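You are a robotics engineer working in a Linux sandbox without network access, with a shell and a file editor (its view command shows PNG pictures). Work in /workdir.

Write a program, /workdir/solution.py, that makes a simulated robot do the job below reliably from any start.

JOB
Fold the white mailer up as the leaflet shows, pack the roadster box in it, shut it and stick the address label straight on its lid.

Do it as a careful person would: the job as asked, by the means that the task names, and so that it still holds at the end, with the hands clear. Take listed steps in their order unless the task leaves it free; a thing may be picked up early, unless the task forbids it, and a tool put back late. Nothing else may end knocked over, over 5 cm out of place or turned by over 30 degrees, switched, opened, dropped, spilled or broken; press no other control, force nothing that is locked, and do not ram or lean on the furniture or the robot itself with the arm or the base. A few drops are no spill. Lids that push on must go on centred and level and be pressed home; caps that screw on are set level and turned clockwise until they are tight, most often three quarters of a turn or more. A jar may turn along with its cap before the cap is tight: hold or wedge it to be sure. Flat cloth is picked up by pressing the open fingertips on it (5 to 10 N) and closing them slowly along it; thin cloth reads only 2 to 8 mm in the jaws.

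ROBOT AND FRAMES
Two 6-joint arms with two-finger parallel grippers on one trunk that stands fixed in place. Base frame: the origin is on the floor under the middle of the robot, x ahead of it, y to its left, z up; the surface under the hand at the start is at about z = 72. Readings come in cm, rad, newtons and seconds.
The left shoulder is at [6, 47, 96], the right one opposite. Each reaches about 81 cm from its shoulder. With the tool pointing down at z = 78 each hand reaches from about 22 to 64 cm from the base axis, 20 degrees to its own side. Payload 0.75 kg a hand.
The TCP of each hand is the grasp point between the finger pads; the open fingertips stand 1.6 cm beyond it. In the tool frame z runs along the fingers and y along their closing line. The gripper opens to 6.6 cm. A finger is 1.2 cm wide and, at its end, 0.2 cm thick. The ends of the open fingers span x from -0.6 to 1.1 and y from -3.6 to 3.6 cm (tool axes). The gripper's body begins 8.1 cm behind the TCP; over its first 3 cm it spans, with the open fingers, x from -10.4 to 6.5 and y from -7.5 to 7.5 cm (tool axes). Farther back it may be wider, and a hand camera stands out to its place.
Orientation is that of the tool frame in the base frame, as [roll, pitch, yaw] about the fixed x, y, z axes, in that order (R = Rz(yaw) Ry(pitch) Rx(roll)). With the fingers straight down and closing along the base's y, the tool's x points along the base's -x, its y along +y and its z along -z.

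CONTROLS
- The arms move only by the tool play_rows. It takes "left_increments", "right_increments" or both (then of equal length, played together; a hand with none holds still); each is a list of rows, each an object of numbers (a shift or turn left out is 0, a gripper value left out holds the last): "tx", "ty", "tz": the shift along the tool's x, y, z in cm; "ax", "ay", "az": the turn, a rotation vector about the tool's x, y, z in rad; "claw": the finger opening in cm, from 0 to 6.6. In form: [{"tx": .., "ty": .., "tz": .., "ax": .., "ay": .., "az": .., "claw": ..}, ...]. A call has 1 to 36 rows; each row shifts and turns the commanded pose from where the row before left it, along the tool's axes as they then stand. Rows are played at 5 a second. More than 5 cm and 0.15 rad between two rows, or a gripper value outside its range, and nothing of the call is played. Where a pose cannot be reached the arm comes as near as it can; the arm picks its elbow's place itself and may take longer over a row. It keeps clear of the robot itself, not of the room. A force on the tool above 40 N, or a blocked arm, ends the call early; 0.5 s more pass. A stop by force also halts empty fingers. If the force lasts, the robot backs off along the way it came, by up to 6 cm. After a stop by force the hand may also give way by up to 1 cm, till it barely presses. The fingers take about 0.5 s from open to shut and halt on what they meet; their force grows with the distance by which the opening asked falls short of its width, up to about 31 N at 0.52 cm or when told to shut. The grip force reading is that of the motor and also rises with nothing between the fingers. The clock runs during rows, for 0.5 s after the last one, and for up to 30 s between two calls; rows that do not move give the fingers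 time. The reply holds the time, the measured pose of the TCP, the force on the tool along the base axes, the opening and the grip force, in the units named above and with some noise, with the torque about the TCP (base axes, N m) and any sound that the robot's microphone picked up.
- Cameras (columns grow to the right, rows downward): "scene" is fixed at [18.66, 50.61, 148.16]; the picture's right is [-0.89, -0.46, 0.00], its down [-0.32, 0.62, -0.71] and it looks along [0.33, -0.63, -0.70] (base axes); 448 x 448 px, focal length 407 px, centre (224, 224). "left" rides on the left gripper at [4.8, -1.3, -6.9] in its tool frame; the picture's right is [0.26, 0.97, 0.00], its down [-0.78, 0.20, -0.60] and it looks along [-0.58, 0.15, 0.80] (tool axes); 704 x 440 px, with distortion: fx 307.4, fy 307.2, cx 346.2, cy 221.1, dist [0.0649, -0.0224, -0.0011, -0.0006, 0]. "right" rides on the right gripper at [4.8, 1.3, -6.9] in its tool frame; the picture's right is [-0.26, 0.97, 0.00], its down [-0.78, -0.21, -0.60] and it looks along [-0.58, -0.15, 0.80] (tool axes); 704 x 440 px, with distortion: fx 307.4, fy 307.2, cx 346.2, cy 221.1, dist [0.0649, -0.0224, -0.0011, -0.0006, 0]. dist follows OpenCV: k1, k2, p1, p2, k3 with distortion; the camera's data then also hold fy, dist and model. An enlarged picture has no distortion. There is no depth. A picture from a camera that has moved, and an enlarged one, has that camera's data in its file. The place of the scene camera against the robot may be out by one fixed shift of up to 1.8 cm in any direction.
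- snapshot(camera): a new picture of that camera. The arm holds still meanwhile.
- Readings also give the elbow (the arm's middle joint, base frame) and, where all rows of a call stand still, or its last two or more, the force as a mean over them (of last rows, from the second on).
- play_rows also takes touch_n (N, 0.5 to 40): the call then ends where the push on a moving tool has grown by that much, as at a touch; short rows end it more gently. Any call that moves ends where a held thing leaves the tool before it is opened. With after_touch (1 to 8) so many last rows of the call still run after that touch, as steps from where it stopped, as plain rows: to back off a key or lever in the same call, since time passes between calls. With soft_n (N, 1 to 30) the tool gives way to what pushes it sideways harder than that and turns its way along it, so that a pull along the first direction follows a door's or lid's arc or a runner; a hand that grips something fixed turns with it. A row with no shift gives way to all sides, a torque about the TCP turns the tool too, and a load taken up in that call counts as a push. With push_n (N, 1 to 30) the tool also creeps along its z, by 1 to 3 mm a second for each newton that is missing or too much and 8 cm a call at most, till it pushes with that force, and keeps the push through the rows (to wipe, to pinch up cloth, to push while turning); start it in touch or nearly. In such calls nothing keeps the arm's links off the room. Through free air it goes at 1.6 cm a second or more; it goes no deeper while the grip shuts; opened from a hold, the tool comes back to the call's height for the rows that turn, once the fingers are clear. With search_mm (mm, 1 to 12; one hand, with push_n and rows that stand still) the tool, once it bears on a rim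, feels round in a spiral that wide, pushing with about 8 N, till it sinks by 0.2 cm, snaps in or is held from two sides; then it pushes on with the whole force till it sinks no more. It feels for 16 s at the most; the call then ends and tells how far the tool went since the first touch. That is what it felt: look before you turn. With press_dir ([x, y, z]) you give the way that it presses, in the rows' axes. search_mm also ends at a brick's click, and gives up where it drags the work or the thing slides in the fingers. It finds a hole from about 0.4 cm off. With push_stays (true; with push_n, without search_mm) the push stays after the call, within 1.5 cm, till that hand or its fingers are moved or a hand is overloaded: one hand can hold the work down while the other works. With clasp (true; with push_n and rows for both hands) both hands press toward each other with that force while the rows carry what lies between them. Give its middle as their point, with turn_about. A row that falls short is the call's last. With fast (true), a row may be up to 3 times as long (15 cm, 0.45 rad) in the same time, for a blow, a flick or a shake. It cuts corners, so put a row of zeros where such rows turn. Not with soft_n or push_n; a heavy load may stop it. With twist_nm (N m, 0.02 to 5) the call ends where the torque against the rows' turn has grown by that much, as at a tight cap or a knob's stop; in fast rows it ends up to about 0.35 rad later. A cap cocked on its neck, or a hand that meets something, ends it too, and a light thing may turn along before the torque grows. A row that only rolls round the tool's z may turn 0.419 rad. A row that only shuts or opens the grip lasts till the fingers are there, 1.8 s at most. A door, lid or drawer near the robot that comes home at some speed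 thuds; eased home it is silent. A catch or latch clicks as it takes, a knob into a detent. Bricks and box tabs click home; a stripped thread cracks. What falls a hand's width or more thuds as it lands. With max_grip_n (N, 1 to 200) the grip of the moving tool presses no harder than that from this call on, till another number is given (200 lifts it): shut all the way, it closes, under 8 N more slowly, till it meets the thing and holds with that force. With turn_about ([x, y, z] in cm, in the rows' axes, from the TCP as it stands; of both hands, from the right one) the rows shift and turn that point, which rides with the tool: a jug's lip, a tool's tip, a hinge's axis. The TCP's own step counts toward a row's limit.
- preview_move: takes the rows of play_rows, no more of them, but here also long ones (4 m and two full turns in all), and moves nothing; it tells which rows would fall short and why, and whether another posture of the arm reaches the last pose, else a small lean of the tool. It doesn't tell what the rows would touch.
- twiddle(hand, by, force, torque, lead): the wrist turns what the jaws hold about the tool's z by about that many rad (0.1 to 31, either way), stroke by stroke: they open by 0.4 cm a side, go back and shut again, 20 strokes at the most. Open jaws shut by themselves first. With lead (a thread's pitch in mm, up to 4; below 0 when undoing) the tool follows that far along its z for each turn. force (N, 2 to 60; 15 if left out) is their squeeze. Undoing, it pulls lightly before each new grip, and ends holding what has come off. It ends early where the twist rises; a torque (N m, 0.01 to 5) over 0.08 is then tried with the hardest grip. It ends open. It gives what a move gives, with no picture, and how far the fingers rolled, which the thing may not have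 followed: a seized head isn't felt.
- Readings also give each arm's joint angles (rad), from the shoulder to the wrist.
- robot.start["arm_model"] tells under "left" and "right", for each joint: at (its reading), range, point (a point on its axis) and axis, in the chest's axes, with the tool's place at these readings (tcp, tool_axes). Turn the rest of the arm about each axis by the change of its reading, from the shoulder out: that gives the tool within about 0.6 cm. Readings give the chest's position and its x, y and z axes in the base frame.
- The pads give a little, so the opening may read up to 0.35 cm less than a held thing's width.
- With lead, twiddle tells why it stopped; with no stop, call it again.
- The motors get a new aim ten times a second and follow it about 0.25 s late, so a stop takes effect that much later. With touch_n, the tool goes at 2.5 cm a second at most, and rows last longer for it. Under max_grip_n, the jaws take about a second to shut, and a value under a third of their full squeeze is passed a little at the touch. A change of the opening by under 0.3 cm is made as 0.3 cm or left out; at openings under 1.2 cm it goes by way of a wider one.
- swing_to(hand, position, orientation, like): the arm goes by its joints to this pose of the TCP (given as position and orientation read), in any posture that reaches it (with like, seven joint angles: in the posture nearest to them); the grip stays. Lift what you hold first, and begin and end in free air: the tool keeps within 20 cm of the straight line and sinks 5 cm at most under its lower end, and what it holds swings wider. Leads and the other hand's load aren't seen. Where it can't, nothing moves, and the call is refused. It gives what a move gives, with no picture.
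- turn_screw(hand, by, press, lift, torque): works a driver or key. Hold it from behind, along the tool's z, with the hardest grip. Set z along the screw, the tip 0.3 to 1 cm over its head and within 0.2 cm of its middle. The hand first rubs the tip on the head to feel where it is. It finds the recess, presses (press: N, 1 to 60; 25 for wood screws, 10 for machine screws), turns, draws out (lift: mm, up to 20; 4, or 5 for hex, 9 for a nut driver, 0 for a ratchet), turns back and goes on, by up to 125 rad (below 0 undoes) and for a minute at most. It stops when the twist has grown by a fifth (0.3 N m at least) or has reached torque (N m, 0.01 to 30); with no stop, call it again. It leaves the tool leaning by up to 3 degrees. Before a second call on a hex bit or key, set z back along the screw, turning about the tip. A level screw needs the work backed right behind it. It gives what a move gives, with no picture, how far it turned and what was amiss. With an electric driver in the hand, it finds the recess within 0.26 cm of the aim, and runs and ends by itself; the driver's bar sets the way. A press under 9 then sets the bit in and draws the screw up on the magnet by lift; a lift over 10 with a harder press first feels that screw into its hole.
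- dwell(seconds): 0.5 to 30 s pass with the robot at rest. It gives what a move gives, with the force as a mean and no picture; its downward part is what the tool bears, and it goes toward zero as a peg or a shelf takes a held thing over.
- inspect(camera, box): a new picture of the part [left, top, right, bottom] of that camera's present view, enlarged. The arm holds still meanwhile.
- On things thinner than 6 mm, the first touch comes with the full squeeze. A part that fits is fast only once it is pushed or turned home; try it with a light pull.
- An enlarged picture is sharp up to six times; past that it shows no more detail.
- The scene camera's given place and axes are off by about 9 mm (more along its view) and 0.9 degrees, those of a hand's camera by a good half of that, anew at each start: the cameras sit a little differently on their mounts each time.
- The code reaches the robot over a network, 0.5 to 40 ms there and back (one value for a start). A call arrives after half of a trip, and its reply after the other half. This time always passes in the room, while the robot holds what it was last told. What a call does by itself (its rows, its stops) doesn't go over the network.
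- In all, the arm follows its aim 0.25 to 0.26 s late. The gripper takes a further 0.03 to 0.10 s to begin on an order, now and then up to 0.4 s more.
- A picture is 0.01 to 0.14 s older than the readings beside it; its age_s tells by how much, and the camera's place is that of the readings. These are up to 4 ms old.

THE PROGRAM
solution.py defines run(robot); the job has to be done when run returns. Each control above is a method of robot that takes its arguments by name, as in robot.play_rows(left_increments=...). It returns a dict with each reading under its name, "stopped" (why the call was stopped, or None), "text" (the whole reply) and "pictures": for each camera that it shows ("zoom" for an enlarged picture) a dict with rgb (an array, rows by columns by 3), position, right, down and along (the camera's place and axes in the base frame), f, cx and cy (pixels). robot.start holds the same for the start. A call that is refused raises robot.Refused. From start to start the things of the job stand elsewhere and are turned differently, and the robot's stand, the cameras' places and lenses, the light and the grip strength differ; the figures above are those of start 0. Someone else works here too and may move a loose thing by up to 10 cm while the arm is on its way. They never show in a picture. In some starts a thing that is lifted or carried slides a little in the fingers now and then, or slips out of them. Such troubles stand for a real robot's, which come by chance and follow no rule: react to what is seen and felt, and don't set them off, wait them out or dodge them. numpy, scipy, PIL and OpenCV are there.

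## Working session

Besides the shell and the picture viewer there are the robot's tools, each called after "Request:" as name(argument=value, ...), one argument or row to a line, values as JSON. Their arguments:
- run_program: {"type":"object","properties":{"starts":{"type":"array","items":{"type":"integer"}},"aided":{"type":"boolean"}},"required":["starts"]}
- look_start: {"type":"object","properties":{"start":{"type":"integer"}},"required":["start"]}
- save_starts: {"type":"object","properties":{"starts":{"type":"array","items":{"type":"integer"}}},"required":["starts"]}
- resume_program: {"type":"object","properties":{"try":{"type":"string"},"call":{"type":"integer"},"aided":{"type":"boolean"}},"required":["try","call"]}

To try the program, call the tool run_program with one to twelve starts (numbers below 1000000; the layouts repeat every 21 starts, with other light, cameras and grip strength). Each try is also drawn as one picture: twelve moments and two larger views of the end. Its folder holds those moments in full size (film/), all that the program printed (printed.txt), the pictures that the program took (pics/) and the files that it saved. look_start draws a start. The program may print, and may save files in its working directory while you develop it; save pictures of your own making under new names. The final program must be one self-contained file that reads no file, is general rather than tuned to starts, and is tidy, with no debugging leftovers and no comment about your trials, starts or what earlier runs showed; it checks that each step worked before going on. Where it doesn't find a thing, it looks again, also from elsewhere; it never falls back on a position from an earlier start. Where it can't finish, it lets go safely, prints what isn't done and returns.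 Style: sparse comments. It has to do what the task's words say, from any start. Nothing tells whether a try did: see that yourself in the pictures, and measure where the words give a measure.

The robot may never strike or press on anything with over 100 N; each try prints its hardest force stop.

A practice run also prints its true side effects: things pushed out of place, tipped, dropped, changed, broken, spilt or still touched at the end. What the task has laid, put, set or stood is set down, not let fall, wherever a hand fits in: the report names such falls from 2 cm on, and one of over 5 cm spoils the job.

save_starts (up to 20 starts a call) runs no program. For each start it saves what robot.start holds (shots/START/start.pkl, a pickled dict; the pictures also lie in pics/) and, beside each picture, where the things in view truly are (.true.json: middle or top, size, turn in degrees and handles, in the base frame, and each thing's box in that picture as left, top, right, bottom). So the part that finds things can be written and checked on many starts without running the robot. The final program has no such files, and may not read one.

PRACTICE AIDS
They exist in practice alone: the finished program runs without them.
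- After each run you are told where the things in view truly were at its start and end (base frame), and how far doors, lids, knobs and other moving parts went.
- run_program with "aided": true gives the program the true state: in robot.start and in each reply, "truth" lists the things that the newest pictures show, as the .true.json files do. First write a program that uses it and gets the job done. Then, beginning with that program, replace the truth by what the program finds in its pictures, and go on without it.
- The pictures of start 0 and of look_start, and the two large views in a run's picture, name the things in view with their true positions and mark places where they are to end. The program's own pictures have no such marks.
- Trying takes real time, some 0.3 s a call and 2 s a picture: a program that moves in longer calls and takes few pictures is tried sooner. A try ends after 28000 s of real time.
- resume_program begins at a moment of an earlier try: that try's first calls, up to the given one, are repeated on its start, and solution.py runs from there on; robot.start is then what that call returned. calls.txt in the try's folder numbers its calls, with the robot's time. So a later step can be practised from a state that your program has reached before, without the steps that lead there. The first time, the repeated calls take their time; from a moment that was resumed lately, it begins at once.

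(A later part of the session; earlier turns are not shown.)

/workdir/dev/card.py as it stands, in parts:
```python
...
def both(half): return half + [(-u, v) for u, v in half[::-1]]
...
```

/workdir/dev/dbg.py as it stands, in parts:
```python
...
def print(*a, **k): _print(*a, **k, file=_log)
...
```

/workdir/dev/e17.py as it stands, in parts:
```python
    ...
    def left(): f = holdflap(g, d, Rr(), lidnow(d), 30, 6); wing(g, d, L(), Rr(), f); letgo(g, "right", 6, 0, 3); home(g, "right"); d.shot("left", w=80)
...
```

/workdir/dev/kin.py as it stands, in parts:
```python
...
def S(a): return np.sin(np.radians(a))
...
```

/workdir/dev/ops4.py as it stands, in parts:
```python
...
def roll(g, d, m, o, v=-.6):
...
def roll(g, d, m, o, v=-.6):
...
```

View /workdir/v/a.png

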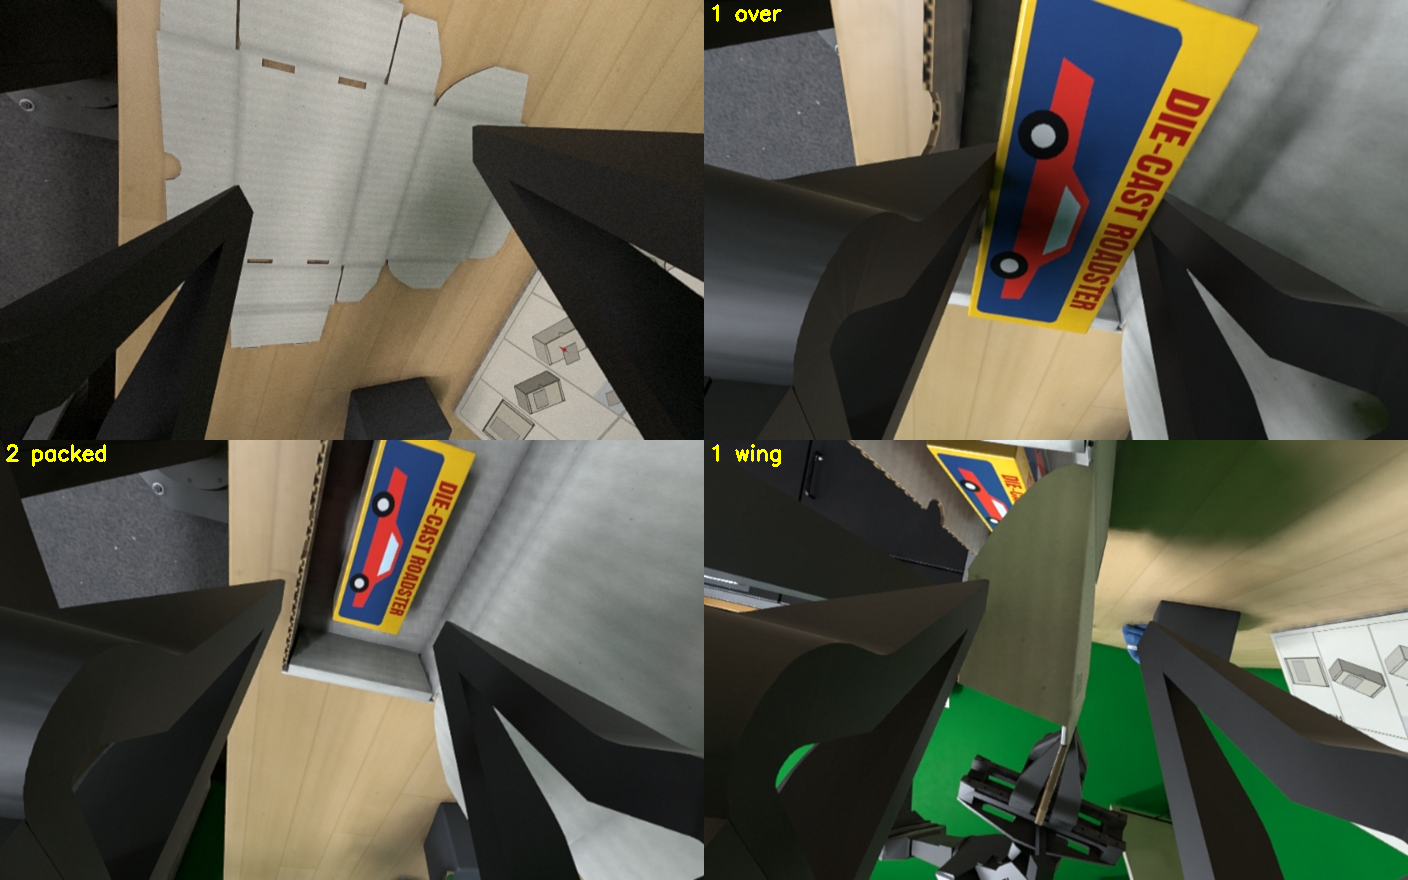

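```bash
mkdir -p /workdir/src; cd /workdir/src; cat > a_kin.py <<'E'
"""Folds a mailer from its flat blank, packs the roadster box in it, shuts it and labels it.

Lengths are in cm, forces in N, joint angles in rad and all other angles in degrees.
"""
import re
import cv2
import numpy as np
from scipy.ndimage import map_coordinates
from scipy.optimize import least_squares, minimize
from scipy.spatial.distance import cdist
from scipy.spatial.transform import Rotation

"#Geometry"
U, V, UP = np.eye(3)
ZERO = np.zeros(3)
TABLE = 72.0
def cos(a): return np.cos(np.radians(a))
def sin(a): return np.sin(np.radians(a))
def rx(a): c, n = cos(a), sin(a); return np.array([[1, 0, 0], [0, c, -n], [0, n, c]])
def ry(a): c, n = cos(a), sin(a); return np.array([[c, 0, n], [0, 1, 0], [-n, 0, c]])
def rz(a): c, n = cos(a), sin(a); return np.array([[c, -n, 0], [n, c, 0], [0, 0, 1]])
def rot(vector): return cv2.Rodrigues(np.array(vector, float))[0]
def rotvec(R): return Rotation.from_matrix(R).as_rotvec()
def norm(v): return np.linalg.norm(v, axis=-1)
def unit(v): return np.array(v, float) / norm(v)[..., None]
def wrap(a, period=2 * np.pi): return (a + period / 2) % period - period / 2
def slant(by, toward): return np.array([sin(by) * cos(toward), sin(by) * sin(toward), cos(by)])
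def grid(*axes): return np.stack(np.meshgrid(*axes, indexing="ij"), -1).reshape(-1, len(axes))
def block(low, high, step=1.5): return grid(*[np.linspace(a, b, int((b - a) / step) + 2) for a, b in zip(low, high)])
def turned(p, R, centre, axis, angle): Q = rot(axis * np.radians(angle)); return Q @ (p - centre) + centre, Q @ R
def tool(back, camera):
    """Tool axes from the way toward the wrist and the side on which the camera rides."""
    z = -unit(back); x = unit(camera - z * np.dot(camera, z))
    return np.column_stack([x, np.cross(z, x), z])
def lean(by, toward):
    """A tool that leans toward an azimuth with its camera underneath."""
    return tool(slant(by, toward), slant(90, toward))
DOWN = tool(UP, -U)

"#The arms"
SIDE = {"left": -1, "right": 1}
OTHER = {"left": "right", "right": "left"}
UPPER, BEND, FORE, HAND = np.hypot(30, 5.955), np.arctan2(5.955, 30), 30.0, 20.0
FLANGE = ry(-90) @ DOWN
TIP = np.array([0.25, 0, 1.6])
OPEN = 6.6
LIMITS = np.array([[-3.05, -1.81, .04, -3.05, -1.83, -3.05], [3.05, 1.22, 3.1, 3.05, 2.19, 3.05]])
STIFFNESS = np.array([170, 330, 300, 35, 100, 35])
HOUSING = [block([-2.3, -7.5, -10.5], [2.3, 7.5, -8.3]), block([-3.2, -4, -12.7], [3.2, 4, -8.3]), block([3, -3, -11], [6.3, 3, -7.5]), block([-11.2, -2.5, -14.7], [-3, 2.5, -10.7]), block([-3.5, -3.5, -23], [3.5, 3.5, -12.7])]
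def finger(side, opening, depth=8.4):
    """Points on one wedge-shaped finger, in tool axes from the middle between the tips."""
    back, x, outer = grid(np.arange(0, depth, .15), [-1, 0, 1], [0, 1]).T
    y = opening / 2 + np.where(outer, np.minimum(.2 + .42 * back, 2.5), .085 * back)
    return np.column_stack([x * np.minimum(.6 + .33 * back, 2.7), side * y, -back])
def hand_parts(p, R, opening): return [part @ R.T + p for part in [finger(-1, opening)[::5], finger(1, opening)[::5], *HOUSING]]
def shoulder(hand): return np.array([6, -47 * SIDE[hand], 96.0])
def links(hand, q):
    """A point on each joint's axis, the axes, and the tool's axes."""
    side = SIDE[hand]; d = np.degrees(q)
    Z = rz(side * d[0]); A = Z @ ry(d[1] + d[2] - 90); B = A @ rx(side * d[3]); D = B @ ry(d[4])
    top = shoulder(hand); elbow = top + UPPER * Z @ [np.sin(q[1] + BEND), 0, np.cos(q[1] + BEND)]; wrist = elbow + FORE * A[:, 0]
    axes = np.array([side * Z[:, 2], Z[:, 1], Z[:, 1], side * A[:, 0], B[:, 1], side * D[:, 0]])
    return np.array([top, top, elbow, wrist, wrist, wrist]), axes, D @ rx(side * d[5]) @ FLANGE
def forward(hand, q):
    at, _, R = links(hand, q)
    return at[5] + HAND * R[:, 2], R
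def inverse(hand, p, R, near):
    side = SIDE[hand]; wrist = p - HAND * R[:, 2] - shoulder(hand); far = norm(wrist)
    if not 5 < far < UPPER + FORE - .05: return None
    yaw = np.arctan2(wrist[1], wrist[0]); rise = np.arcsin(wrist[2] / far)
    lift = np.pi / 2 - rise - BEND - np.arccos((UPPER ** 2 + far ** 2 - FORE ** 2) / (2 * UPPER * far))
    pitch = np.arccos((FORE ** 2 + far ** 2 - UPPER ** 2) / (2 * FORE * far)) - rise
    W = (rz(np.degrees(yaw)) @ ry(np.degrees(pitch))).T @ R @ FLANGE.T; found = []
    for k in (1, -1):
        q = np.array([side * yaw, lift, pitch + np.pi / 2 - lift, side * np.arctan2(k * W[1, 0], -k * W[2, 0]), k * np.arccos(np.clip(W[0, 0], -1, 1)), side * np.arctan2(k * W[0, 1], k * W[0, 2])])
        q[3::2] = near[3::2] + wrap(q[3::2] - near[3::2]); found.append(q)
    return min(found, key=lambda q: np.abs(q - near).sum())
def jacobian(hand, q):
    at, axes, R = links(hand, q)
    return np.cross(axes, at[5] + R @ (TIP + HAND * UP) - at).T / 100
def leeway(q): return min((q - LIMITS[0]).min(), (LIMITS[1] - q).min())
def read_pose(reply, hand): return np.array(reply[hand + "_position"], float), Rotation.from_euler("xyz", reply[hand + "_orientation"]).as_matrix()
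class Trouble(Exception):
    """A step cannot go on as planned."""
class Arm:
    """One arm's readings, commands and calibration. Its poses are those of the middle between the fingertips."""
    def __init__(s, hand, start):
        s.hand = hand; s.errors = np.zeros(18); s.learnt = np.zeros((2, 6))
        p, R = read_pose(start, hand); picture = start["pictures"][hand]
        s.mount = R.T @ (picture["position"] - p) - TIP, R.T @ np.column_stack([picture[k] for k in ("right", "down", "along")])
        s.read(start); s.claw = min(s.width, OPEN); s.settle(s.q, s.q, np.zeros(6))
    def read(s, reply):
        q = np.delete(np.array(reply[s.hand + "_joint angles"], float), 2); finer = inverse(s.hand, *read_pose(reply, s.hand), q)
        s.q = finer if finer is not None and np.abs(finer - q).max() < .01 else q
        s.width = reply[s.hand + "_grip_width"]
    def settle(s, wanted, ordered, run):
        s.wanted, s.ordered, s.run = wanted, ordered, run
        s.goal, s.push, s.preload = s.pose(wanted), ZERO, np.zeros(6)
    def lag(s, q, run):
        """How far gravity and friction leave each joint from its command after it has run that way."""
        at, axes, R = links(s.hand, q); weights = ((.75, at[2], 2), (.4, at[3], 3), (.9, at[5] + R @ [-1, 0, 7], 6))
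        load = -.0981 * sum(mass * np.cross(axes, p - at)[:, 2] * (np.arange(6) < joints) for mass, p, joints in weights)
        sag = load * [0, .185, .11, .35, .38, .3]; band = np.abs(load) * [0, .1, .045, 0, 0, 0] + [.18, .5, .35, .1, .28, .15]
        return np.where(run > 0, np.radians(sag - band) + s.learnt[0], np.radians(sag + band) + s.learnt[1])
    def learn(s):
        miss = np.clip(s.q - s.ordered - s.lag(s.q, s.run), -.015, .015)
        s.learnt += .3 * miss * [s.run > .012, s.run < -.012]
    def foot(s):
        B = rot(s.errors[9:12]); middle = np.array([35, 0, TABLE])
        return B, middle - B @ middle + s.errors[6:9]
    def pose(s, q=None):
        p, R = forward(s.hand, (s.q if q is None else q) + s.errors[:6]); B, t = s.foot()
        return B @ (p + R @ TIP) + t, B @ R
    def camera(s, q):
        p, R = s.pose(q)
        return p + R @ (s.mount[0] + s.errors[12:15]), R @ rot(s.errors[15:]) @ s.mount[1]
    def solve(s, p, R, near):
        B, t = s.foot(); q = inverse(s.hand, B.T @ (p - R @ TIP - t), B.T @ R, near + s.errors[:6])
        return None if q is None else q - s.errors[:6]
    def parts(s, q, opening):
        at = links(s.hand, q + s.errors[:6])[0]; cube = block([-3.5] * 3, [3.5] * 3, 8)
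        return hand_parts(*s.pose(q), opening) + [np.vstack([cube + p for p in np.linspace(a, b, 8)]) for a, b in (at[1:3], at[2:4])]
    def posture(s, poses):
        """How awkward it is to follow these poses, and the best joint angles to begin with."""
        best = np.inf, None
        for bend in (1, -1):
            Q = [np.array([0, 0, 0, 0, 9. * bend, 0])]
            for p, R, *_ in poses:
                Q.append(s.solve(p, R, Q[-1]))
                if Q[-1] is None: return best
            Q = np.array(Q[1:]); twist = np.abs(Q).max(0); jump = np.abs(np.diff(Q[:, 3], prepend=Q[0, 3])).max()
            cost = 1.2 * twist[3] + .3 * twist[5] + 1.5 * (bend < 0) + 100 * max(0, .15 - leeway(Q)) + 3 * max(0, jump - .6)
            if cost < best[0]: best = cost, Q[0]
        return best
E
cat > b_rig.py <<'E'
class Rig:
    """Moves both arms. A waypoint is (place, axes, opening, force); what is left out stays, except the force."""
    def __init__(s, robot):
        s.robot = robot; s.height = 0; s.heard = ""
        s.arm = {hand: Arm(hand, robot.start) for hand in SIDE}
    def call(s, name, **arguments):
        try: reply = getattr(s.robot, name)(**arguments)
        except s.robot.Refused as refusal: raise Trouble(f"refused: {refusal}") from None
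        for arm in s.arm.values(): arm.read(reply)
        s.heard += reply["text"]
        return reply
    def dwell(s, seconds): s.call("dwell", seconds=seconds)
    def spread(s, paths, speed):
        """Cuts the legs of the paths into steps of equal time; also tells to which leg each step belongs."""
        now = {hand: (*s.arm[hand].goal, s.arm[hand].claw, s.arm[hand].push) for hand in paths}
        steps = {hand: [] for hand in paths}; legs = []
        for leg in range(max(map(len, paths.values()))):
            then = {}; count = 1
            for hand, path in paths.items():
                given = [*path[min(leg, len(path) - 1)], None, None, None]
                then[hand] = [old if new is None else new for old, new in zip([*now[hand][:3], ZERO], given)]
                (p0, R0, _, f0), (p1, R1, _, f1) = now[hand], then[hand]
                need = max(5 * norm(p1 - p0) / speed, np.degrees(norm(rotvec(R0.T @ R1))) / min(5.5, .8 * speed), norm(f1 - f0) / max(4, speed))
                count = max(count, int(np.ceil(need - 1e-6)))
            for hand in paths:
                (p0, R0, w0, f0), (p1, R1, w1, f1) = now[hand], then[hand]; turn = rotvec(R0.T @ R1)
                steps[hand] += [(p0 + (p1 - p0) * k, R0 @ rot(turn * k), w0 + (w1 - w0) * k, f0 + (f1 - f0) * k) for k in np.arange(1, count + 1) / count]
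            now = then; legs += [leg] * count
        return steps, legs
    def lead(s, arm, steps):
        """The commands that make a soft arm follow these steps and press with their forces, and its state after them."""
        q, run, preload = arm.wanted, arm.run, arm.preload; ahead = arm.ordered - q - preload
        orders = [(*forward(arm.hand, arm.ordered), arm.claw)]
        for p, R, claw, force in steps:
            new = arm.solve(p, R, q)
            if new is None or leeway(new) < 0: raise Trouble(f"the {arm.hand} hand cannot reach {p.round()}")
            load = jacobian(arm.hand, new + arm.errors[:6]).T @ force / STIFFNESS
            step = new - q + (load - preload) * (np.abs(load) > np.abs(preload)); q, preload = new, load
            run = np.where(step * run < -1e-12, step, run + step)
            ahead = ahead + np.clip(-arm.lag(q, run) - ahead, -.03, .03) * np.clip(np.abs(run) / .003, 0, 1)
            orders.append((*forward(arm.hand, q + ahead + preload), claw))
        return orders, dict(wanted=q, ordered=q + ahead + preload, run=run, goal=(p, R), claw=claw, push=force, preload=preload)
    def move(s, paths, speed=5., wait=0, free=False, carry=False, **options):
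        steps, legs = s.spread(paths, speed); legs += legs[-1:] * wait
        plans = {hand: s.lead(s.arm[hand], steps[hand] + steps[hand][-1:] * wait) for hand in paths}
        rows = {hand: [] for hand in paths}; leg_of_row = []
        for i, leg in enumerate(legs):
            changes = {}
            for hand, (orders, _) in plans.items():
                (p0, R0, _), (p1, R1, claw) = orders[i:i + 2]; changes[hand] = R0.T @ (p1 - p0), rotvec(R0.T @ R1), np.clip(claw, 0, OPEN)
            count = 1 + int(max(max(norm(shift) / 4.8, norm(turn) / .14) for shift, turn, _ in changes.values())); leg_of_row += [leg] * count
            for hand, (shift, turn, claw) in changes.items():
                rows[hand] += [row(*rot(-turn * k / count) @ shift / count, *turn / count, claw) for k in range(count)]
        for first in range(0, len(leg_of_row), 36):
            reply = s.call("play_rows", **{hand + "_increments": rows[hand][first:first + 36] for hand in rows}, **options); why = reply["stopped"]
            if why and not carry and "left the tool" in why:
                at = re.search(r"row (\d+)", why); leg = leg_of_row[min(first + (int(at[1]) - 1 if at else 0), len(leg_of_row) - 1)]
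                s.take_up(paths)
                return s.move({hand: path[min(leg, len(path) - 1):] for hand, path in paths.items()}, speed, wait, free, **options)
            if why or "out of reach" in reply["text"]: raise Trouble(why or "a pose was out of reach")
        for hand, (_, state) in plans.items():
            arm = s.arm[hand]; vars(arm).update(state)
            if norm(arm.pose()[0] - arm.goal[0]) > (1.5 if free else 3.5): raise Trouble(f"the {hand} hand did not get there")
            if free: arm.learn()
    def take_up(s, moving):
        """A stop resets both arms' commands, so a hand that was holding has to press again."""
        for hand, arm in s.arm.items():
            goal, push = arm.goal, arm.push; s.sync(hand)
            if hand not in moving and push.any(): s.move({hand: [(*goal, None, push)]})
    def touch(s, hand, way, most, force=3., speed=1.5):
        """Moves straight on till the tool meets something, and tells whether it did."""
        arm = s.arm[hand]; R = forward(hand, arm.ordered)[1]; count = int(np.ceil(5 * most / speed))
        why = s.call("play_rows", **{hand + "_increments": [row(*R.T @ way * most / count)] * count}, touch_n=force)["stopped"]
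        if why and "as was asked" not in why: raise Trouble(why)
        run = arm.q - arm.wanted; arm.settle(arm.q, arm.q - arm.lag(arm.q, run), run)
        return bool(why)
    def jaws(s, hand, claw, rows=1, **options):
        s.arm[hand].claw = claw
        if s.call("play_rows", **{hand + "_increments": [dict(claw=claw)] * rows}, **options)["stopped"]: s.take_up([hand])
    def swing(s, hand, q, splits=2):
        arm = s.arm[hand]; run = q - arm.q; ordered = q - arm.lag(q, run); p, R = forward(hand, ordered)
        try: reply = s.call("swing_to", hand=hand, position=p.tolist(), orientation=Rotation.from_matrix(R).as_euler("xyz").tolist(), like=np.insert(ordered, 2, 0).tolist())
        except Trouble:
            if not splits: raise
            s.swing(hand, (q + arm.q) / 2, splits - 1)
            return s.swing(hand, q, splits - 1)
        if reply["stopped"]: raise Trouble(reply["stopped"])
        arm.settle(q, ordered, run)
    def sync(s, hand): s.swing(hand, s.arm[hand].q, 0)
    def aloft(s, hand, q):
        """The posture above this one in which the wrist can turn without sweeping anything."""
        arm = s.arm[hand]; p, R = arm.pose(q); wrist = p - (HAND + TIP[2]) * R[:, 2] - shoulder(hand)
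        rise = max(0, max(10, s.height + 2) - wrist[2]); flat = wrist * [1, 1, 0]
        shift = rise * UP - flat * max(0, 1 - np.sqrt(57 ** 2 - (wrist[2] + rise) ** 2) / norm(flat)) * (rise > 0)
        for k in np.linspace(0, 1, 9)[1:]:
            new = arm.solve(p + k * shift, R, q)
            if new is not None: q = np.clip(new, LIMITS[0] + .05, LIMITS[1] - .05)
        return q
    def travel(s, hand, q, claw=None):
        """Up, over by the joints, and down."""
        arm = s.arm[hand]; here = s.aloft(hand, arm.q); there = s.aloft(hand, q)
        if norm(arm.pose(here)[0] - arm.pose()[0]) > 2: s.swing(hand, here)
        if norm(arm.pose(there)[0] - arm.pose(q)[0]) > 2: s.swing(hand, there)
        if claw is not None and abs(claw - arm.claw) > .05: s.jaws(hand, claw, max_grip_n=200)
        s.swing(hand, q)
    def goto(s, hand, path, speed=10, then=()):
        """Travels to the first waypoint, in a posture that also suits those after it, and follows the path."""
        arm = s.arm[hand]; cost, q = arm.posture([*path, *then])
        if q is None or leeway(q) < 0: raise Trouble(f"the {hand} hand cannot reach {path[-1][0].round()}")
        s.travel(hand, q, path[0][2]); arm.goal = path[0][:2]
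        if path[1:]: s.move({hand: path[1:]}, speed, free=True)
    def home(s, *hands):
        for hand in hands: s.goto(hand, [(np.array([26, -38 * SIDE[hand], 95.]), DOWN, None)])
    def leave(s, hand, back=6, up=0):
        p, R = s.arm[hand].goal; p = p - R[:, 2] * back
        s.move({hand: [(p,), (p + up * UP,)]}, 15)
    def bear(s, hand, force):
        s.sync(hand); s.move({hand: [(*s.arm[hand].goal, None, -force * UP)]}, 4)
    def let_go(s, hand, back, up=0, opening=4):
        s.move({hand: [s.arm[hand].pose()]}, 8); s.jaws(hand, opening, max_grip_n=200); s.leave(hand, back, up)
    def room(s, hand, q):
        """How far the open hand is from the other arm, the robot's platform and the things on the table."""
        other = s.arm[OTHER[hand]]; own = np.vstack(hand_parts(*s.arm[hand].pose(q), OPEN))[::5]
        platform = np.maximum(own[:, 0] - 18, own[:, 2] - 84).min(); leaflet = np.maximum(58 - own[:, 0], own[:, 2] - 100).min()
        return min(cdist(own, np.vstack(other.parts(other.q, other.claw))[::3]).min() - 3, platform, leaflet, own[:, 2].min() - TABLE - max(8, s.height))
    def watch(s, hand, target, toward, by, far=30, roll=None):
        """Takes a picture of a place, from as near to the asked direction as the arm can get."""
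        arm = s.arm[hand]; sight = arm.mount[1] @ [0, -sin(18), cos(18)]; options = []
        for swerve, tip, turn, more in grid([0, -25, 25], [0, -12, 12], np.arange(0, 360, 30), [0, 5]):
            back = slant(by + tip, toward + swerve); R = tool(back, slant(90, turn)) @ tool(-sight, U).T
            cost, q = arm.posture([(target + (far + more) * back - R @ arm.mount[0], R)])
            if q is None or leeway(q) < .1: continue
            cost += np.abs(q - arm.q)[3:].sum() / 2 if roll is None else 6 * abs(q[5] - roll)
            options.append((cost + abs(swerve) * sin(by) / 5 + abs(tip) / 5 + more / 2, q))
        for _, q in sorted(options, key=lambda option: option[0]):
            if s.room(hand, q) > 1.5:
                s.travel(hand, q, OPEN)
                return s.picture(hand)
        raise Trouble(f"the {hand} hand finds no place to look from")
    def picture(s, hand): return View(s, hand, s.call("snapshot", camera=hand)["pictures"][hand])
def row(*values): return dict(zip(("tx", "ty", "tz", "ax", "ay", "az", "claw"), map(float, values)))
E
cat > c_card.py <<'E'

"#The mailer, in its own axes: u along its length, v toward the lid, and up"
CARD = .28
def symmetric(half): return half + [(-u, v) for u, v in half[::-1]]
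def cut_blank():
    """Each panel's parent, a point on its crease, the crease's direction and the outline."""
    panels = {"base": (None, ZERO, U, symmetric([(8.83, -5.26), (8.83, 5.26)])),
              "front": ("base", -5.26 * V, -U, symmetric([(0, -8.92), (.54, -9.06), (.93, -9.46), (1.08, -10), (8.5, -10), (8.5, -5.26)])[:-1]),
              "back": ("base", 5.26 * V, U, symmetric([(8.5, 5.26), (8.5, 10.07)])),
              "lid": ("back", 10.07 * V, U, symmetric([(7.71, 10.07), (7.71, 20.22)])),
              "flap": ("lid", 20.22 * V, U, symmetric([(7.18, 20.22), (7.18, 22.3), (6.9, 23.32), (6.1, 24.05), (5.1, 24.3)]))}
    for hand, side in SIDE.items():
        for name, parent, outline in (
                ("front ear", "front", [(8.5, -9.8), (10.8, -9.62), (13.17, -8.17), (13.17, -5.87), (12.75, -5.5), (8.5, -5.5)]),
                ("back ear", "back", [(8.5, 5.5), (12.75, 5.5), (13.17, 5.87), (13.17, 8.17), (10.8, 9.6), (8.5, 9.78)]),
                ("wing", "lid", [(7.71, 10.26), (8.55, 10.48), (9.28, 11.02), (9.93, 11.82), (11.48, 14.6), (11.48, 18.13), (7.71, 19.47)]),
                ("outer", "base", [(8.83, -5.3), (13.63, -5.3), (13.63, 5.3), (8.83, 5.3)]),
                ("top", hand + " outer", [(13.63, -4.9), (14.31, -4.9), (14.31, 4.9), (13.63, 4.9)]),
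                ("inner", hand + " top", [(14.31, -4.9), (18.68, -4.6), (18.68, 4.6), (14.31, 4.9)])):
            panels[f"{hand} {name}"] = parent, side * outline[0][0] * U, -side * V, [(side * u, v) for u, v in outline[::side]]
    return panels
PANELS = cut_blank()
CREASES = list(PANELS)[1:]
def placed(folds):
    """Each panel's turn and shift from the flat blank."""
    out = {"base": (np.eye(3), ZERO)}
    for name in CREASES:
        parent, at, axis, _ = PANELS[name]; R, t = out[parent]; hinge = at + UP * CARD / 2; Q = rot(axis * np.radians(folds.get(name, 0)))
        out[name] = R @ Q, R @ (hinge - Q @ hinge) + t
    return out
def spot(folds, name, u, v, z=0):
    R, t = placed(folds)[name]
    return R @ [u, v, z] + t
def within(name, points):
    outline = np.array(PANELS[name][3]); along = np.roll(outline, -1, 0) - outline
    if name == "front": return (np.abs(points[:, :2] - [0, -7.63]) < [8.5, 2.37]).all(1)
    return (along[:, 0] * (points[:, 1:2] - outline[:, 1]) >= along[:, 1] * (points[:, :1] - outline[:, 0])).all(1)
def tip_at(p, R, opening, side):
    """Where the middle between the tips has to be for the finger on that side to have its tip at p."""
    return np.array(p, float) - R[:, 1] * np.sign(R[:, 1] @ side) * opening / 2
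def against(folds, name, u, v, R, opening=0, side=None, depth=4):
    """Where the tool has to be for a finger to bear on a panel's outer face with its tip over (u, v)."""
    Q, t = placed(folds)[name]; middle = ZERO if side is None else tip_at(ZERO, R, opening, side)
    fingers = np.vstack([finger(k, opening, depth) for k in ((-1, 1) if side is None else [np.sign(R[:, 1] @ side)])])
    points = (fingers @ R.T + middle) @ Q + [u, v, 0]
    return Q @ [u, v, -max(points[within(name, points), 2], default=0)] + t + middle
class Frame:
    """Turns waypoints given in a thing's axes for the right hand into waypoints for either hand, mirrored for the left."""
    def __init__(s, pose, hand):
        s.R = rz(pose[2]) @ np.diag([SIDE[hand], 1, 1]); s.t = np.array([pose[0], pose[1], TABLE]); s.flip = np.diag([1, SIDE[hand], 1])
    def __call__(s, p, R=None, claw=None, force=ZERO): return s.R @ p + s.t, None if R is None else s.R @ R @ s.flip, claw, s.R @ force
    def local(s, p): return s.R.T @ (p - s.t)
E
cat > d_see.py <<'E'

"#Seeing"
DIRECTIONS = 12
class View:
    """A hand camera's picture with its place, what the robot hides in it, and its edges by direction."""
    def __init__(s, rig, hand, picture):
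        s.arm = rig.arm[hand]; s.q = s.arm.q; s.lens = picture; s.eye, s.axes = s.arm.camera(s.q)
        s.rgb = picture["rgb"].astype(np.float32); hidden = np.zeros(s.rgb.shape[:2], np.uint8); other = rig.arm[OTHER[hand]]
        for part in s.arm.parts(s.q, s.arm.width)[:2] + other.parts(other.q, other.width):
            part = part[(part - s.eye) @ s.axes[:, 2] > 1.5]
            if len(part): cv2.fillConvexPoly(hidden, cv2.convexHull(np.int32(s.project(part))), 1)
        hidden[:1] = hidden[-1:] = hidden[:, :1] = hidden[:, -1:] = 1
        s.free = cv2.distanceTransform(1 - hidden, cv2.DIST_L2, 3) > 7
        light = cv2.GaussianBlur(np.log(s.rgb + 15), (0, 0), .7); light = 2 * light - light.mean(2, keepdims=True)
        dx, dy = cv2.Sobel(light, -1, 1, 0, scale=1 / 8), cv2.Sobel(light, -1, 0, 1, scale=1 / 8)
        x, y = np.meshgrid(*[np.arange(-6., 7)] * 2); edges = []
        for a in np.arange(DIRECTIONS) * 180 / DIRECTIONS:
            line = np.exp(-(x * cos(a) + y * sin(a)) ** 2 / .5 - (y * cos(a) - x * sin(a)) ** 2 / 18)
            across = cv2.filter2D(dx * float(cos(a)) + dy * float(sin(a)), -1, line / line.sum())
            along = cv2.filter2D(dy * float(cos(a)) - dx * float(sin(a)), -1, line / line.sum())
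            edge = np.sqrt((across ** 2).mean(2)) - .5 * np.sqrt((along ** 2).mean(2))
            edges.append(np.maximum(0, edge - .6 * cv2.GaussianBlur(np.maximum(edge, 0), (0, 0), 4)))
        s.edges = np.array(edges); s.supports = {}
    def project(s, points):
        d = (points - s.eye) @ s.axes; depth = np.maximum(d[..., 2], .5); x, y = d[..., 0] / depth, d[..., 1] / depth
        k1, k2, p1, p2, _ = s.lens["dist"]; r2 = np.minimum(x * x + y * y, 2); k = 1 + k1 * r2 + k2 * r2 * r2
        x, y = x * k + 2 * p1 * x * y + p2 * (r2 + 2 * x * x), y * k + p1 * (r2 + 2 * y * y) + 2 * p2 * x * y
        return np.clip(np.stack([s.lens["f"] * x + s.lens["cx"], s.lens["fy"] * y + s.lens["cy"]], -1) - .5, -9000, 9000)
    def pixel(s, at): return np.clip(np.rint(at[..., 1]).astype(int), 0, s.free.shape[0] - 1), np.clip(np.rint(at[..., 0]).astype(int), 0, s.free.shape[1] - 1)
    def trace(s, points, tangents):
        """Where bits of edge lie in the picture, their normals, direction bins and lengths in pixels."""
        at = s.project(points); step = s.project(points + tangents / 2) - s.project(points - tangents / 2); length = norm(step) + 1e-9
        bins = np.rint(np.arctan2(step[..., 0], -step[..., 1]) / np.pi * DIRECTIONS).astype(int) % DIRECTIONS
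        return at, step[..., ::-1] * [-1, 1] / length[..., None], bins, np.minimum(length, 8) * s.free[s.pixel(at)]
    def support(s, slack):
        """How much more of an edge there is within so many pixels than chance would give."""
        if slack not in s.supports:
            disc = cv2.getStructuringElement(cv2.MORPH_ELLIPSE, (2 * slack + 1,) * 2)
            near = [cv2.GaussianBlur(cv2.dilate(e ** 2 / (e ** 2 + .025 ** 2), disc), (0, 0), .4 + slack / 2) for e in s.edges]
            s.supports[slack] = np.array([n - .25 - .5 * cv2.blur(n, (41, 41)) for n in near])
        return s.supports[slack]
    def snap(s, points, tangents, weights, reach):
        """The likeliest edge across each bit of edge: its place, the normal and a weight."""
        at, normals, bins, lengths = s.trace(points, tangents); offsets = np.arange(-2 * reach, 2 * reach + .1, .5); each = np.arange(len(at))
        line = at[:, None] + offsets[:, None] * normals[:, None]
        found = map_coordinates(s.edges, [bins[:, None] + 0 * offsets, line[..., 1], line[..., 0]], order=1) * s.free[s.pixel(line)]
        before, here, after = found[:, :-2], found[:, 1:-1], found[:, 2:]
        merit = here / (here + .04) * (here >= before) * (here > after) * np.exp(-(offsets[1:-1] / reach) ** 2 / 2); best = merit.argmax(1)
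        before, here, after = before[each, best], here[each, best], after[each, best]
        offset = offsets[best + 1] + np.clip((after - before) / (2 * here - before - after + 1e-9), -1, 1) / 4
        return at + offset[:, None] * normals, normals, weights * lengths / 8 * (merit.max(1) > 0) * here ** 2 / (here ** 2 + .025 ** 2)
    def flatten(s, image, z, xs, ys):
        """An image of the picture's size laid on a level plane; 0 where the plane is not seen."""
        at = s.project(grid(xs, ys, [z])).reshape(len(xs), len(ys), 2)
        return np.float32((image * s.free)[s.pixel(at)])
def outline_bits(outline, step=.5):
    """The middles of short bits of an outline, and the bits as vectors."""
    corners = np.c_[outline, np.zeros(len(outline))]; middles, bits = [], []
    for a, b in zip(corners, np.roll(corners, -1, 0)):
        count = max(1, round(norm(b - a) / step)); middles += [a + (b - a) * (k + .5) / count for k in range(count)]; bits += [(b - a) / count] * count
    return np.array(middles), np.array(bits)
class Mailer:
    """The mailer's edges for a state, which holds x, y and yaw and the angle of each crease."""
    def __init__(s):
        s.bits = {}
        for name, (_, _, _, outline) in PANELS.items():
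            points, bits = outline_bits(outline); outward = np.cross(unit(bits), UP)
            if name == "base":
                for u, v in grid([-8.08, 8.08], [-2.65, 2.65]):
                    slot, across = outline_bits(np.array([(-.23, -1.05), (-.23, 1.05), (.23, 1.05), (.23, -1.05)]) + [u, v])
                    points, bits, outward = np.r_[points, slot], np.r_[bits, across], np.r_[outward, np.cross(unit(across), UP)]
            crease = np.full(len(points), "", object)
            for other in PANELS:
                if other != name and (PANELS[other][0] == name or PANELS[name][0] == other):
                    crease[within(other, points + .08 * outward)] = other if PANELS[other][0] == name else name
            s.bits[name] = np.r_[points, points + CARD * UP], np.r_[bits, bits], np.r_[outward, outward], np.r_[crease, crease]
    def frames(s, state):
        Z = rz(state["yaw"])
        return {name: (Z @ R, Z @ t + [state["x"], state["y"], TABLE]) for name, (R, t) in placed(state).items()}
    def edges(s, state):
        frames = s.frames(state)
        return np.vstack([s.bits[name][0] @ R.T + t for name, (R, t) in frames.items()]), np.vstack([s.bits[name][1] @ R.T for name, (R, _) in frames.items()])
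    def shown(s, state, eye):
        """How surely each bit of edge shows from there."""
        frames = s.frames(state); weights = []; owners = []
        for name, (R, t) in frames.items():
            points, _, outward, crease = s.bits[name]; toward = unit(R.T @ (eye - t) - points)
            facing = toward[:, 2] * np.sign(points[:, 2] - CARD / 2) > 0; rim = (toward * outward).sum(1) > .15
            weight = np.where(facing, 1, .5 * rim)
            for other in set(crease) - {""}: weight[crease == other] *= np.clip((abs(state[other]) - 20) / 80, 0, .6)
            weights.append(weight); owners += [name] * len(points)
        weights = np.concatenate(weights); live = np.flatnonzero(weights); points = s.edges(state)[0][live]; owners = np.array(owners)[live]
        for name, (R, t) in frames.items():
            local = (points - t) @ R; ray = unit(R.T @ (eye - t) - local)
            for face in (0, CARD):
                far = (face - local[:, 2]) / (ray[:, 2] + 1e-9); behind = np.flatnonzero((far > .25) & (owners != name))
                weights[live[behind[within(name, local[behind] + far[behind, None] * ray[behind])]]] = 0
        return weights
MAILER = Mailer()
def evidence(shape, state, views, slack=1):
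    """The length of the shape's edges that the pictures bear out, less what they don't, and the whole length in view."""
    points, tangents = shape.edges(state); total = whole = 0
    for view in views:
        at, _, bins, lengths = view.trace(points, tangents); lengths = lengths * shape.shown(state, view.eye)
        total += lengths @ view.support(slack)[(bins, *view.pixel(at))]; whole += lengths.sum()
    return total, whole
def slide_over(shape, state, views, reach, turn, step, slack):
    """The place and yaw near the state's that the pictures bear out best."""
    shifts = grid(*[np.arange(-reach, reach + .01, step)] * 2, [0]); weights = [shape.shown(state, view.eye) for view in views]; best = -np.inf, state
    for yaw in state["yaw"] + np.linspace(-turn, turn, 2 * int(turn / step / 5) + 1):
        points, tangents = shape.edges(state | dict(yaw=yaw)); total = 0
        for view, weight in zip(views, weights):
            some = np.flatnonzero(weight)[::2]; _, _, bins, lengths = view.trace(points[some], tangents[some])
            pixel = view.pixel(view.project(points[some] + shifts[:, None]))
            total = total + (view.support(slack)[(bins, *pixel)] * view.free[pixel]) @ (weight[some] * np.where(lengths > 0, lengths, 4))
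        x, y, _ = shifts[total.argmax()]
        if total.max() > best[0]: best = total.max(), state | dict(x=state["x"] + x, y=state["y"] + y, yaw=yaw)
    return best[1]
def refine(shape, state, doubts, views, reaches=(4, 3, 2, 1.5, 1.5)):
    """Fits the named parts of a state to the edges nearby; doubts tells how far off each may be."""
    names = list(doubts); scale = np.array(list(doubts.values()), float); first = np.array([state[name] for name in names]); state = dict(state)
    for reach in reaches:
        points, tangents = shape.edges(state); nudged = np.array([shape.edges(state | {name: state[name] + .01 * doubts[name]})[0] for name in names]); terms = []
        for view in views:
            weights = shape.shown(state, view.eye); live = weights > 0; at = view.project(points[live])
            goal, normals, weights = view.snap(points[live], tangents[live], weights[live], reach)
            terms.append((((view.project(nudged[:, live]) - at) * normals).sum(2).T / .01, ((goal - at) * normals).sum(1), weights))
        slopes, misses, weights = map(np.concatenate, zip(*terms)); off = ([state[name] for name in names] - first) / scale; step = 0 * off
        for _ in range(4):
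            trust = weights / (1 + (2 * (misses - slopes @ step) / reach) ** 2) / 4
            step = np.linalg.solve(slopes.T * trust @ slopes + np.eye(len(names)), slopes.T @ (trust * misses) - off)
        state.update(zip(names, first + (off + step) * scale))
    return state
def best_match(score, xs, ys, patches, yaws):
    """Where weighted outlines fit a score map best, as the share of a perfect fit and the pose."""
    step = xs[1] - xs[0]; half = int(max(norm(np.array(outline)).max() + rim for outline, rim, _ in patches) / step) + 1; best = -1, None
    for yaw in yaws:
        pattern = np.zeros((2 * half + 1,) * 2, np.float32)
        for outline, rim, weight in patches:
            corners = [np.int32(np.rint(((np.array(outline) @ rz(yaw)[:2, :2].T)[:, ::-1] / step + half) * 16))]
            cv2.fillPoly(pattern, corners, weight, shift=4)
            if rim: cv2.polylines(pattern, corners, True, weight, int(2 * rim / step), shift=4)
        fit = cv2.filter2D(score, -1, pattern, borderType=cv2.BORDER_CONSTANT) / np.abs(pattern).sum(); i, j = np.unravel_index(fit.argmax(), fit.shape)
        if fit[i, j] > best[0]: best = fit[i, j], dict(x=xs[i], y=ys[j], yaw=yaw)
    return best
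FLAT = dict.fromkeys(CREASES, 0.)
def find_blank(view):
    """Finds the flat blank by its being bluer than the table."""
    xs, ys = np.arange(8, 68, .4), np.arange(-55, 45, .4); rgb = cv2.GaussianBlur(view.rgb, (0, 0), 1.5) + 5
    blue = view.flatten(np.log(rgb[..., 2] / rgb[..., 0]) + 9, TABLE, xs, ys); red = view.flatten(rgb[..., 0], TABLE, xs, ys); lit = red > .45 * np.percentile(red[red > 0], 75)
    score = np.float32(lit * (2 * np.clip((blue - np.percentile(blue[lit], 25) - .1) / .2, 0, 1) - 1))
    outlines = [panel[3] for panel in PANELS.values()]
    share, pose = best_match(score, xs, ys, [(outline, 2.5, -2) for outline in outlines] + [(outline, 0, 1) for outline in outlines], range(-180, 180, 4))
    return FLAT | pose if share > .2 else None
def sight_blank(view, state):
    """Moves the view's camera to where it sees the flat blank as it does; gives that place in the blank's axes, or None."""
    points, tangents = MAILER.edges(state); weights = MAILER.shown(state, view.eye); live = weights > .9; points, tangents = points[live], tangents[live]
    def misses(change):
        view.eye, view.axes = eye + change[:3], rot(change[3:]) @ axes
        return ((view.project(points) - goal) * normals).sum(1)
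    for reach in (9, 7, 5, 4, 3, 2, 1.5, 1.5):
        goal, normals, weights = view.snap(points, tangents, 1, reach); eye, axes = view.eye, view.axes; change = np.zeros(6)
        first = misses(change); slopes = np.column_stack([(misses(nudge) - first) / 1e-4 for nudge in 1e-4 * np.eye(6)])
        for _ in range(5):
            trust = weights / (1 + (2.5 * (first + slopes @ change) / reach) ** 2); certainty = slopes.T * trust @ slopes + np.diag([1, 1, 1, 900, 900, 900])
            change = -np.linalg.solve(certainty, slopes.T @ (trust * first))
        good = (np.abs(misses(change)) < 1.2) & (weights > .1)
    if good.sum() < max(70, .6 * (view.trace(points, tangents)[3] > 0).sum()): return None
    Z = rz(state["yaw"]); both = np.kron(np.eye(2), Z)
    spread = both.T @ np.linalg.inv(certainty) @ both * 2 + np.diag([.05, .05, .05, .002, .002, .002]) ** 2
    return view.arm, view.q, Z.T @ (view.eye - [state["x"], state["y"], TABLE]), Z.T @ view.axes, np.linalg.inv(np.linalg.cholesky(spread))
ERROR_SIZES = np.r_[np.radians([2, 2, 2, 4, 3, 3]), [.6] * 3, np.radians([.6] * 3), [.35] * 3, np.radians([.6] * 3)]
def calibrate(arms, layouts):
    """Fits the arms' errors and the blank's poses to the sightings; layouts pairs each pose with those made of it."""
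    def misses(x):
        for arm, errors in zip(arms, x[:36].reshape(2, 18)): arm.errors = errors * ERROR_SIZES
        out = [x[:36] / 2]
        for (px, py, yaw), (_, sightings) in zip(x[36:].reshape(-1, 3), layouts):
            for arm, q, eye, axes, whiten in sightings:
                p, R = arm.camera(q); miss = whiten @ np.r_[rz(-yaw) @ (p - [px, py, TABLE]) - eye, cv2.Rodrigues(rz(-yaw) @ R @ axes.T)[0][:, 0]]
                out.append(miss / (1 + miss @ miss / 30) ** .25)
        return np.concatenate(out)
    x = np.concatenate([arm.errors / ERROR_SIZES for arm in arms] + [[state[k] for k in ("x", "y", "yaw")] for state, _ in layouts])
    x = least_squares(misses, x, ftol=1e-5).x; left = misses(x)[36:]
    for pose, (state, _) in zip(x[36:].reshape(-1, 3), layouts): state.update(zip(("x", "y", "yaw"), pose))
    for arm in arms: arm.goal = arm.pose(arm.wanted)
    return norm(left.reshape(-1, 6))
E
cat > /workdir/src/off.py <<'E'
import glob, pickle, json, time, sys, os
from PIL import Image
for _f in sorted(glob.glob('/workdir/src/[a-f]_*.py')): exec(compile(open(_f).read(), _f, 'exec'))
np.set_printoptions(precision=2, suppress=True, linewidth=200)
class Dummy:
    def __init__(s, st): s.start = st
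def draw(view, shape, state, z=1, col=(255, 0, 0), im=None):
    if im is None: im = cv2.resize(np.uint8(255 * (view.rgb / 255) ** .7 * np.where(view.free, 1, .6)[..., None] + np.where(view.free, 0, 1)[..., None] * [0, 0, 60]), None, fx=z, fy=z, interpolation=cv2.INTER_CUBIC)
    P, T = shape.edges(state); w = shape.shown(state, view.eye)
    for p, k in zip(view.project(P[w > 0]), w[w > 0]): cv2.circle(im, tuple(np.int32(((p + .5) * z - .5) * 16)), 10, col if k > .55 else (0, 255, 255), -1, cv2.LINE_AA, 4)
    return im
def sheet(ims, cols, h=None):
    if h: ims = [cv2.resize(i, (i.shape[1] * h // i.shape[0], h), interpolation=cv2.INTER_AREA) for i in ims]
    ims = ims + [0 * ims[0]] * (-len(ims) % cols); Image.fromarray(np.vstack([np.hstack(ims[k:k + cols]) for k in range(0, len(ims), cols)])).save('/workdir/v/a.png')
E
cat > /tmp/t.py <<'E'
exec(open('/workdir/src/off.py').read())
st,log=pickle.load(open('/workdir/runs/006_start8/log.pkl','rb'))
g=Rig(Dummy(st)); ims=[]; S=[]; M=None
for e in [e for e in log if 'pic' in e]:
    for a in g.arm.values(): a.read(e['r2'])
    t0=time.time(); v=View(g,e['h'],e['pic']); t1=time.time(); s=find_blank(v); t2=time.time()
    if s is None: print('none'); continue
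    M=M or s; r=sight_blank(v,s); print(e['h'][0],np.array([s['x'],s['y'],s['yaw']]), r is not None, end=' | ')
    if r: S.append(r)
    if len(ims)<4 and (r is None or len(S)%12==1): ims.append(draw(v,MAILER,s))
print(t1-t0,t2-t1,time.time()-t2); t0=time.time()
print(calibrate(list(g.arm.values()),[(M,S)]),M['x'],M['y'],M['yaw'],time.time()-t0)
for a in g.arm.values(): print(a.errors*np.r_[[57.3]*6,[1]*3,[57.3]*3,[1]*3,[57.3]*3])
sheet(ims,2)
E
python3 /tmp/t.py
```

```text
r [ 40.4  -1.8 -96. ] False | r [ 37.2  -2.2 -84. ] True | r [ 38.   -1.4 -88. ] True | r [ 38.   -1.8 -84. ] True | r [ 40.8  -1.8 -96. ] True | r [ 38.4  -2.2 -84. ] True | r [ 40.    0.6 -92. ] False | r [ 38.4  -2.2 -88. ] True | r [ 40.4   0.6 -92. ] False | r [ 41.6   0.6 -84. ] False | r [ 41.6   1.8 -84. ] False | r [ 40.4  -0.2 -92. ] False | r [ 37.2  -1.8 -84. ] True | r [ 38.   -1.8 -84. ] True | r [ 40.   -1.8 -80. ] True | r [ 37.2   0.6 -88. ] True | r [ 40.4  -1.  -80. ] False | r [ 41.2  -0.2 -80. ] False | r [46.4 -1.  44. ] False | r [ 40.8  -2.2 -84. ] False | r [ 37.6  -1.  -88. ] True | r [ 37.2   1.4 -88. ] True | l [ 38.8  -3.8 -80. ] True | l [ 37.2 -12.2 -68. ] False | l [ 41.2  -3.  -84. ] False | l [ 35.6  -6.6 -76. ] True | l [ 37.6  -1.  -80. ] True | l [ 36.4  -7.4 -72. ] False | l [ 36.4  -1.4 -64. ] False | l [  37.6   -6.2 -108. ] False | l [ 42.4   3.  156. ] False | l [ 37.2  -1.  -80. ] True | l [ 37.2  -3.  -68. ] False | l [ 35.6  -1.8 -84. ] True | l [  36.   -1. -176.] False | l [ 36.4  -1.4 -80. ] True | l [ 38.  -1. -80.] True | l [ 37.6  -0.6 -80. ] False | l [ 36.8  -3.  -76. ] False | l [ 39.6 -10.6 160. ] False | l [ 38.4  -7.4 -72. ] False | none
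l [ 36.  -1. -84.] True | l [ 36.4  -2.6 -88. ] True | 1.0194602012634277 0.4141223430633545 0.03375363349914551
[1.19 0.94 2.24 1.43 1.4  2.29 1.25 1.22 3.41 3.45 0.99 2.23 1.35 2.38 0.98 1.28 1.28 0.89 0.89 1.06 2.59] 37.83749140911296 -1.3773481676099242 -85.17209964544232 0.9614930152893066
[ 1.93  0.52 -0.55 -5.85 -0.31  1.11 -0.15 -0.26 -0.33  0.2  -0.72  0.08 -0.36 -0.55 -0.01 -0.06  0.42  0.11]
[-0.86 -1.42  1.06  1.22  0.78 -2.8   0.15  0.26 -0.48 -0.39  0.36 -0.09 -0.59 -0.47  0.98 -0.32  0.5  -0.03]
```

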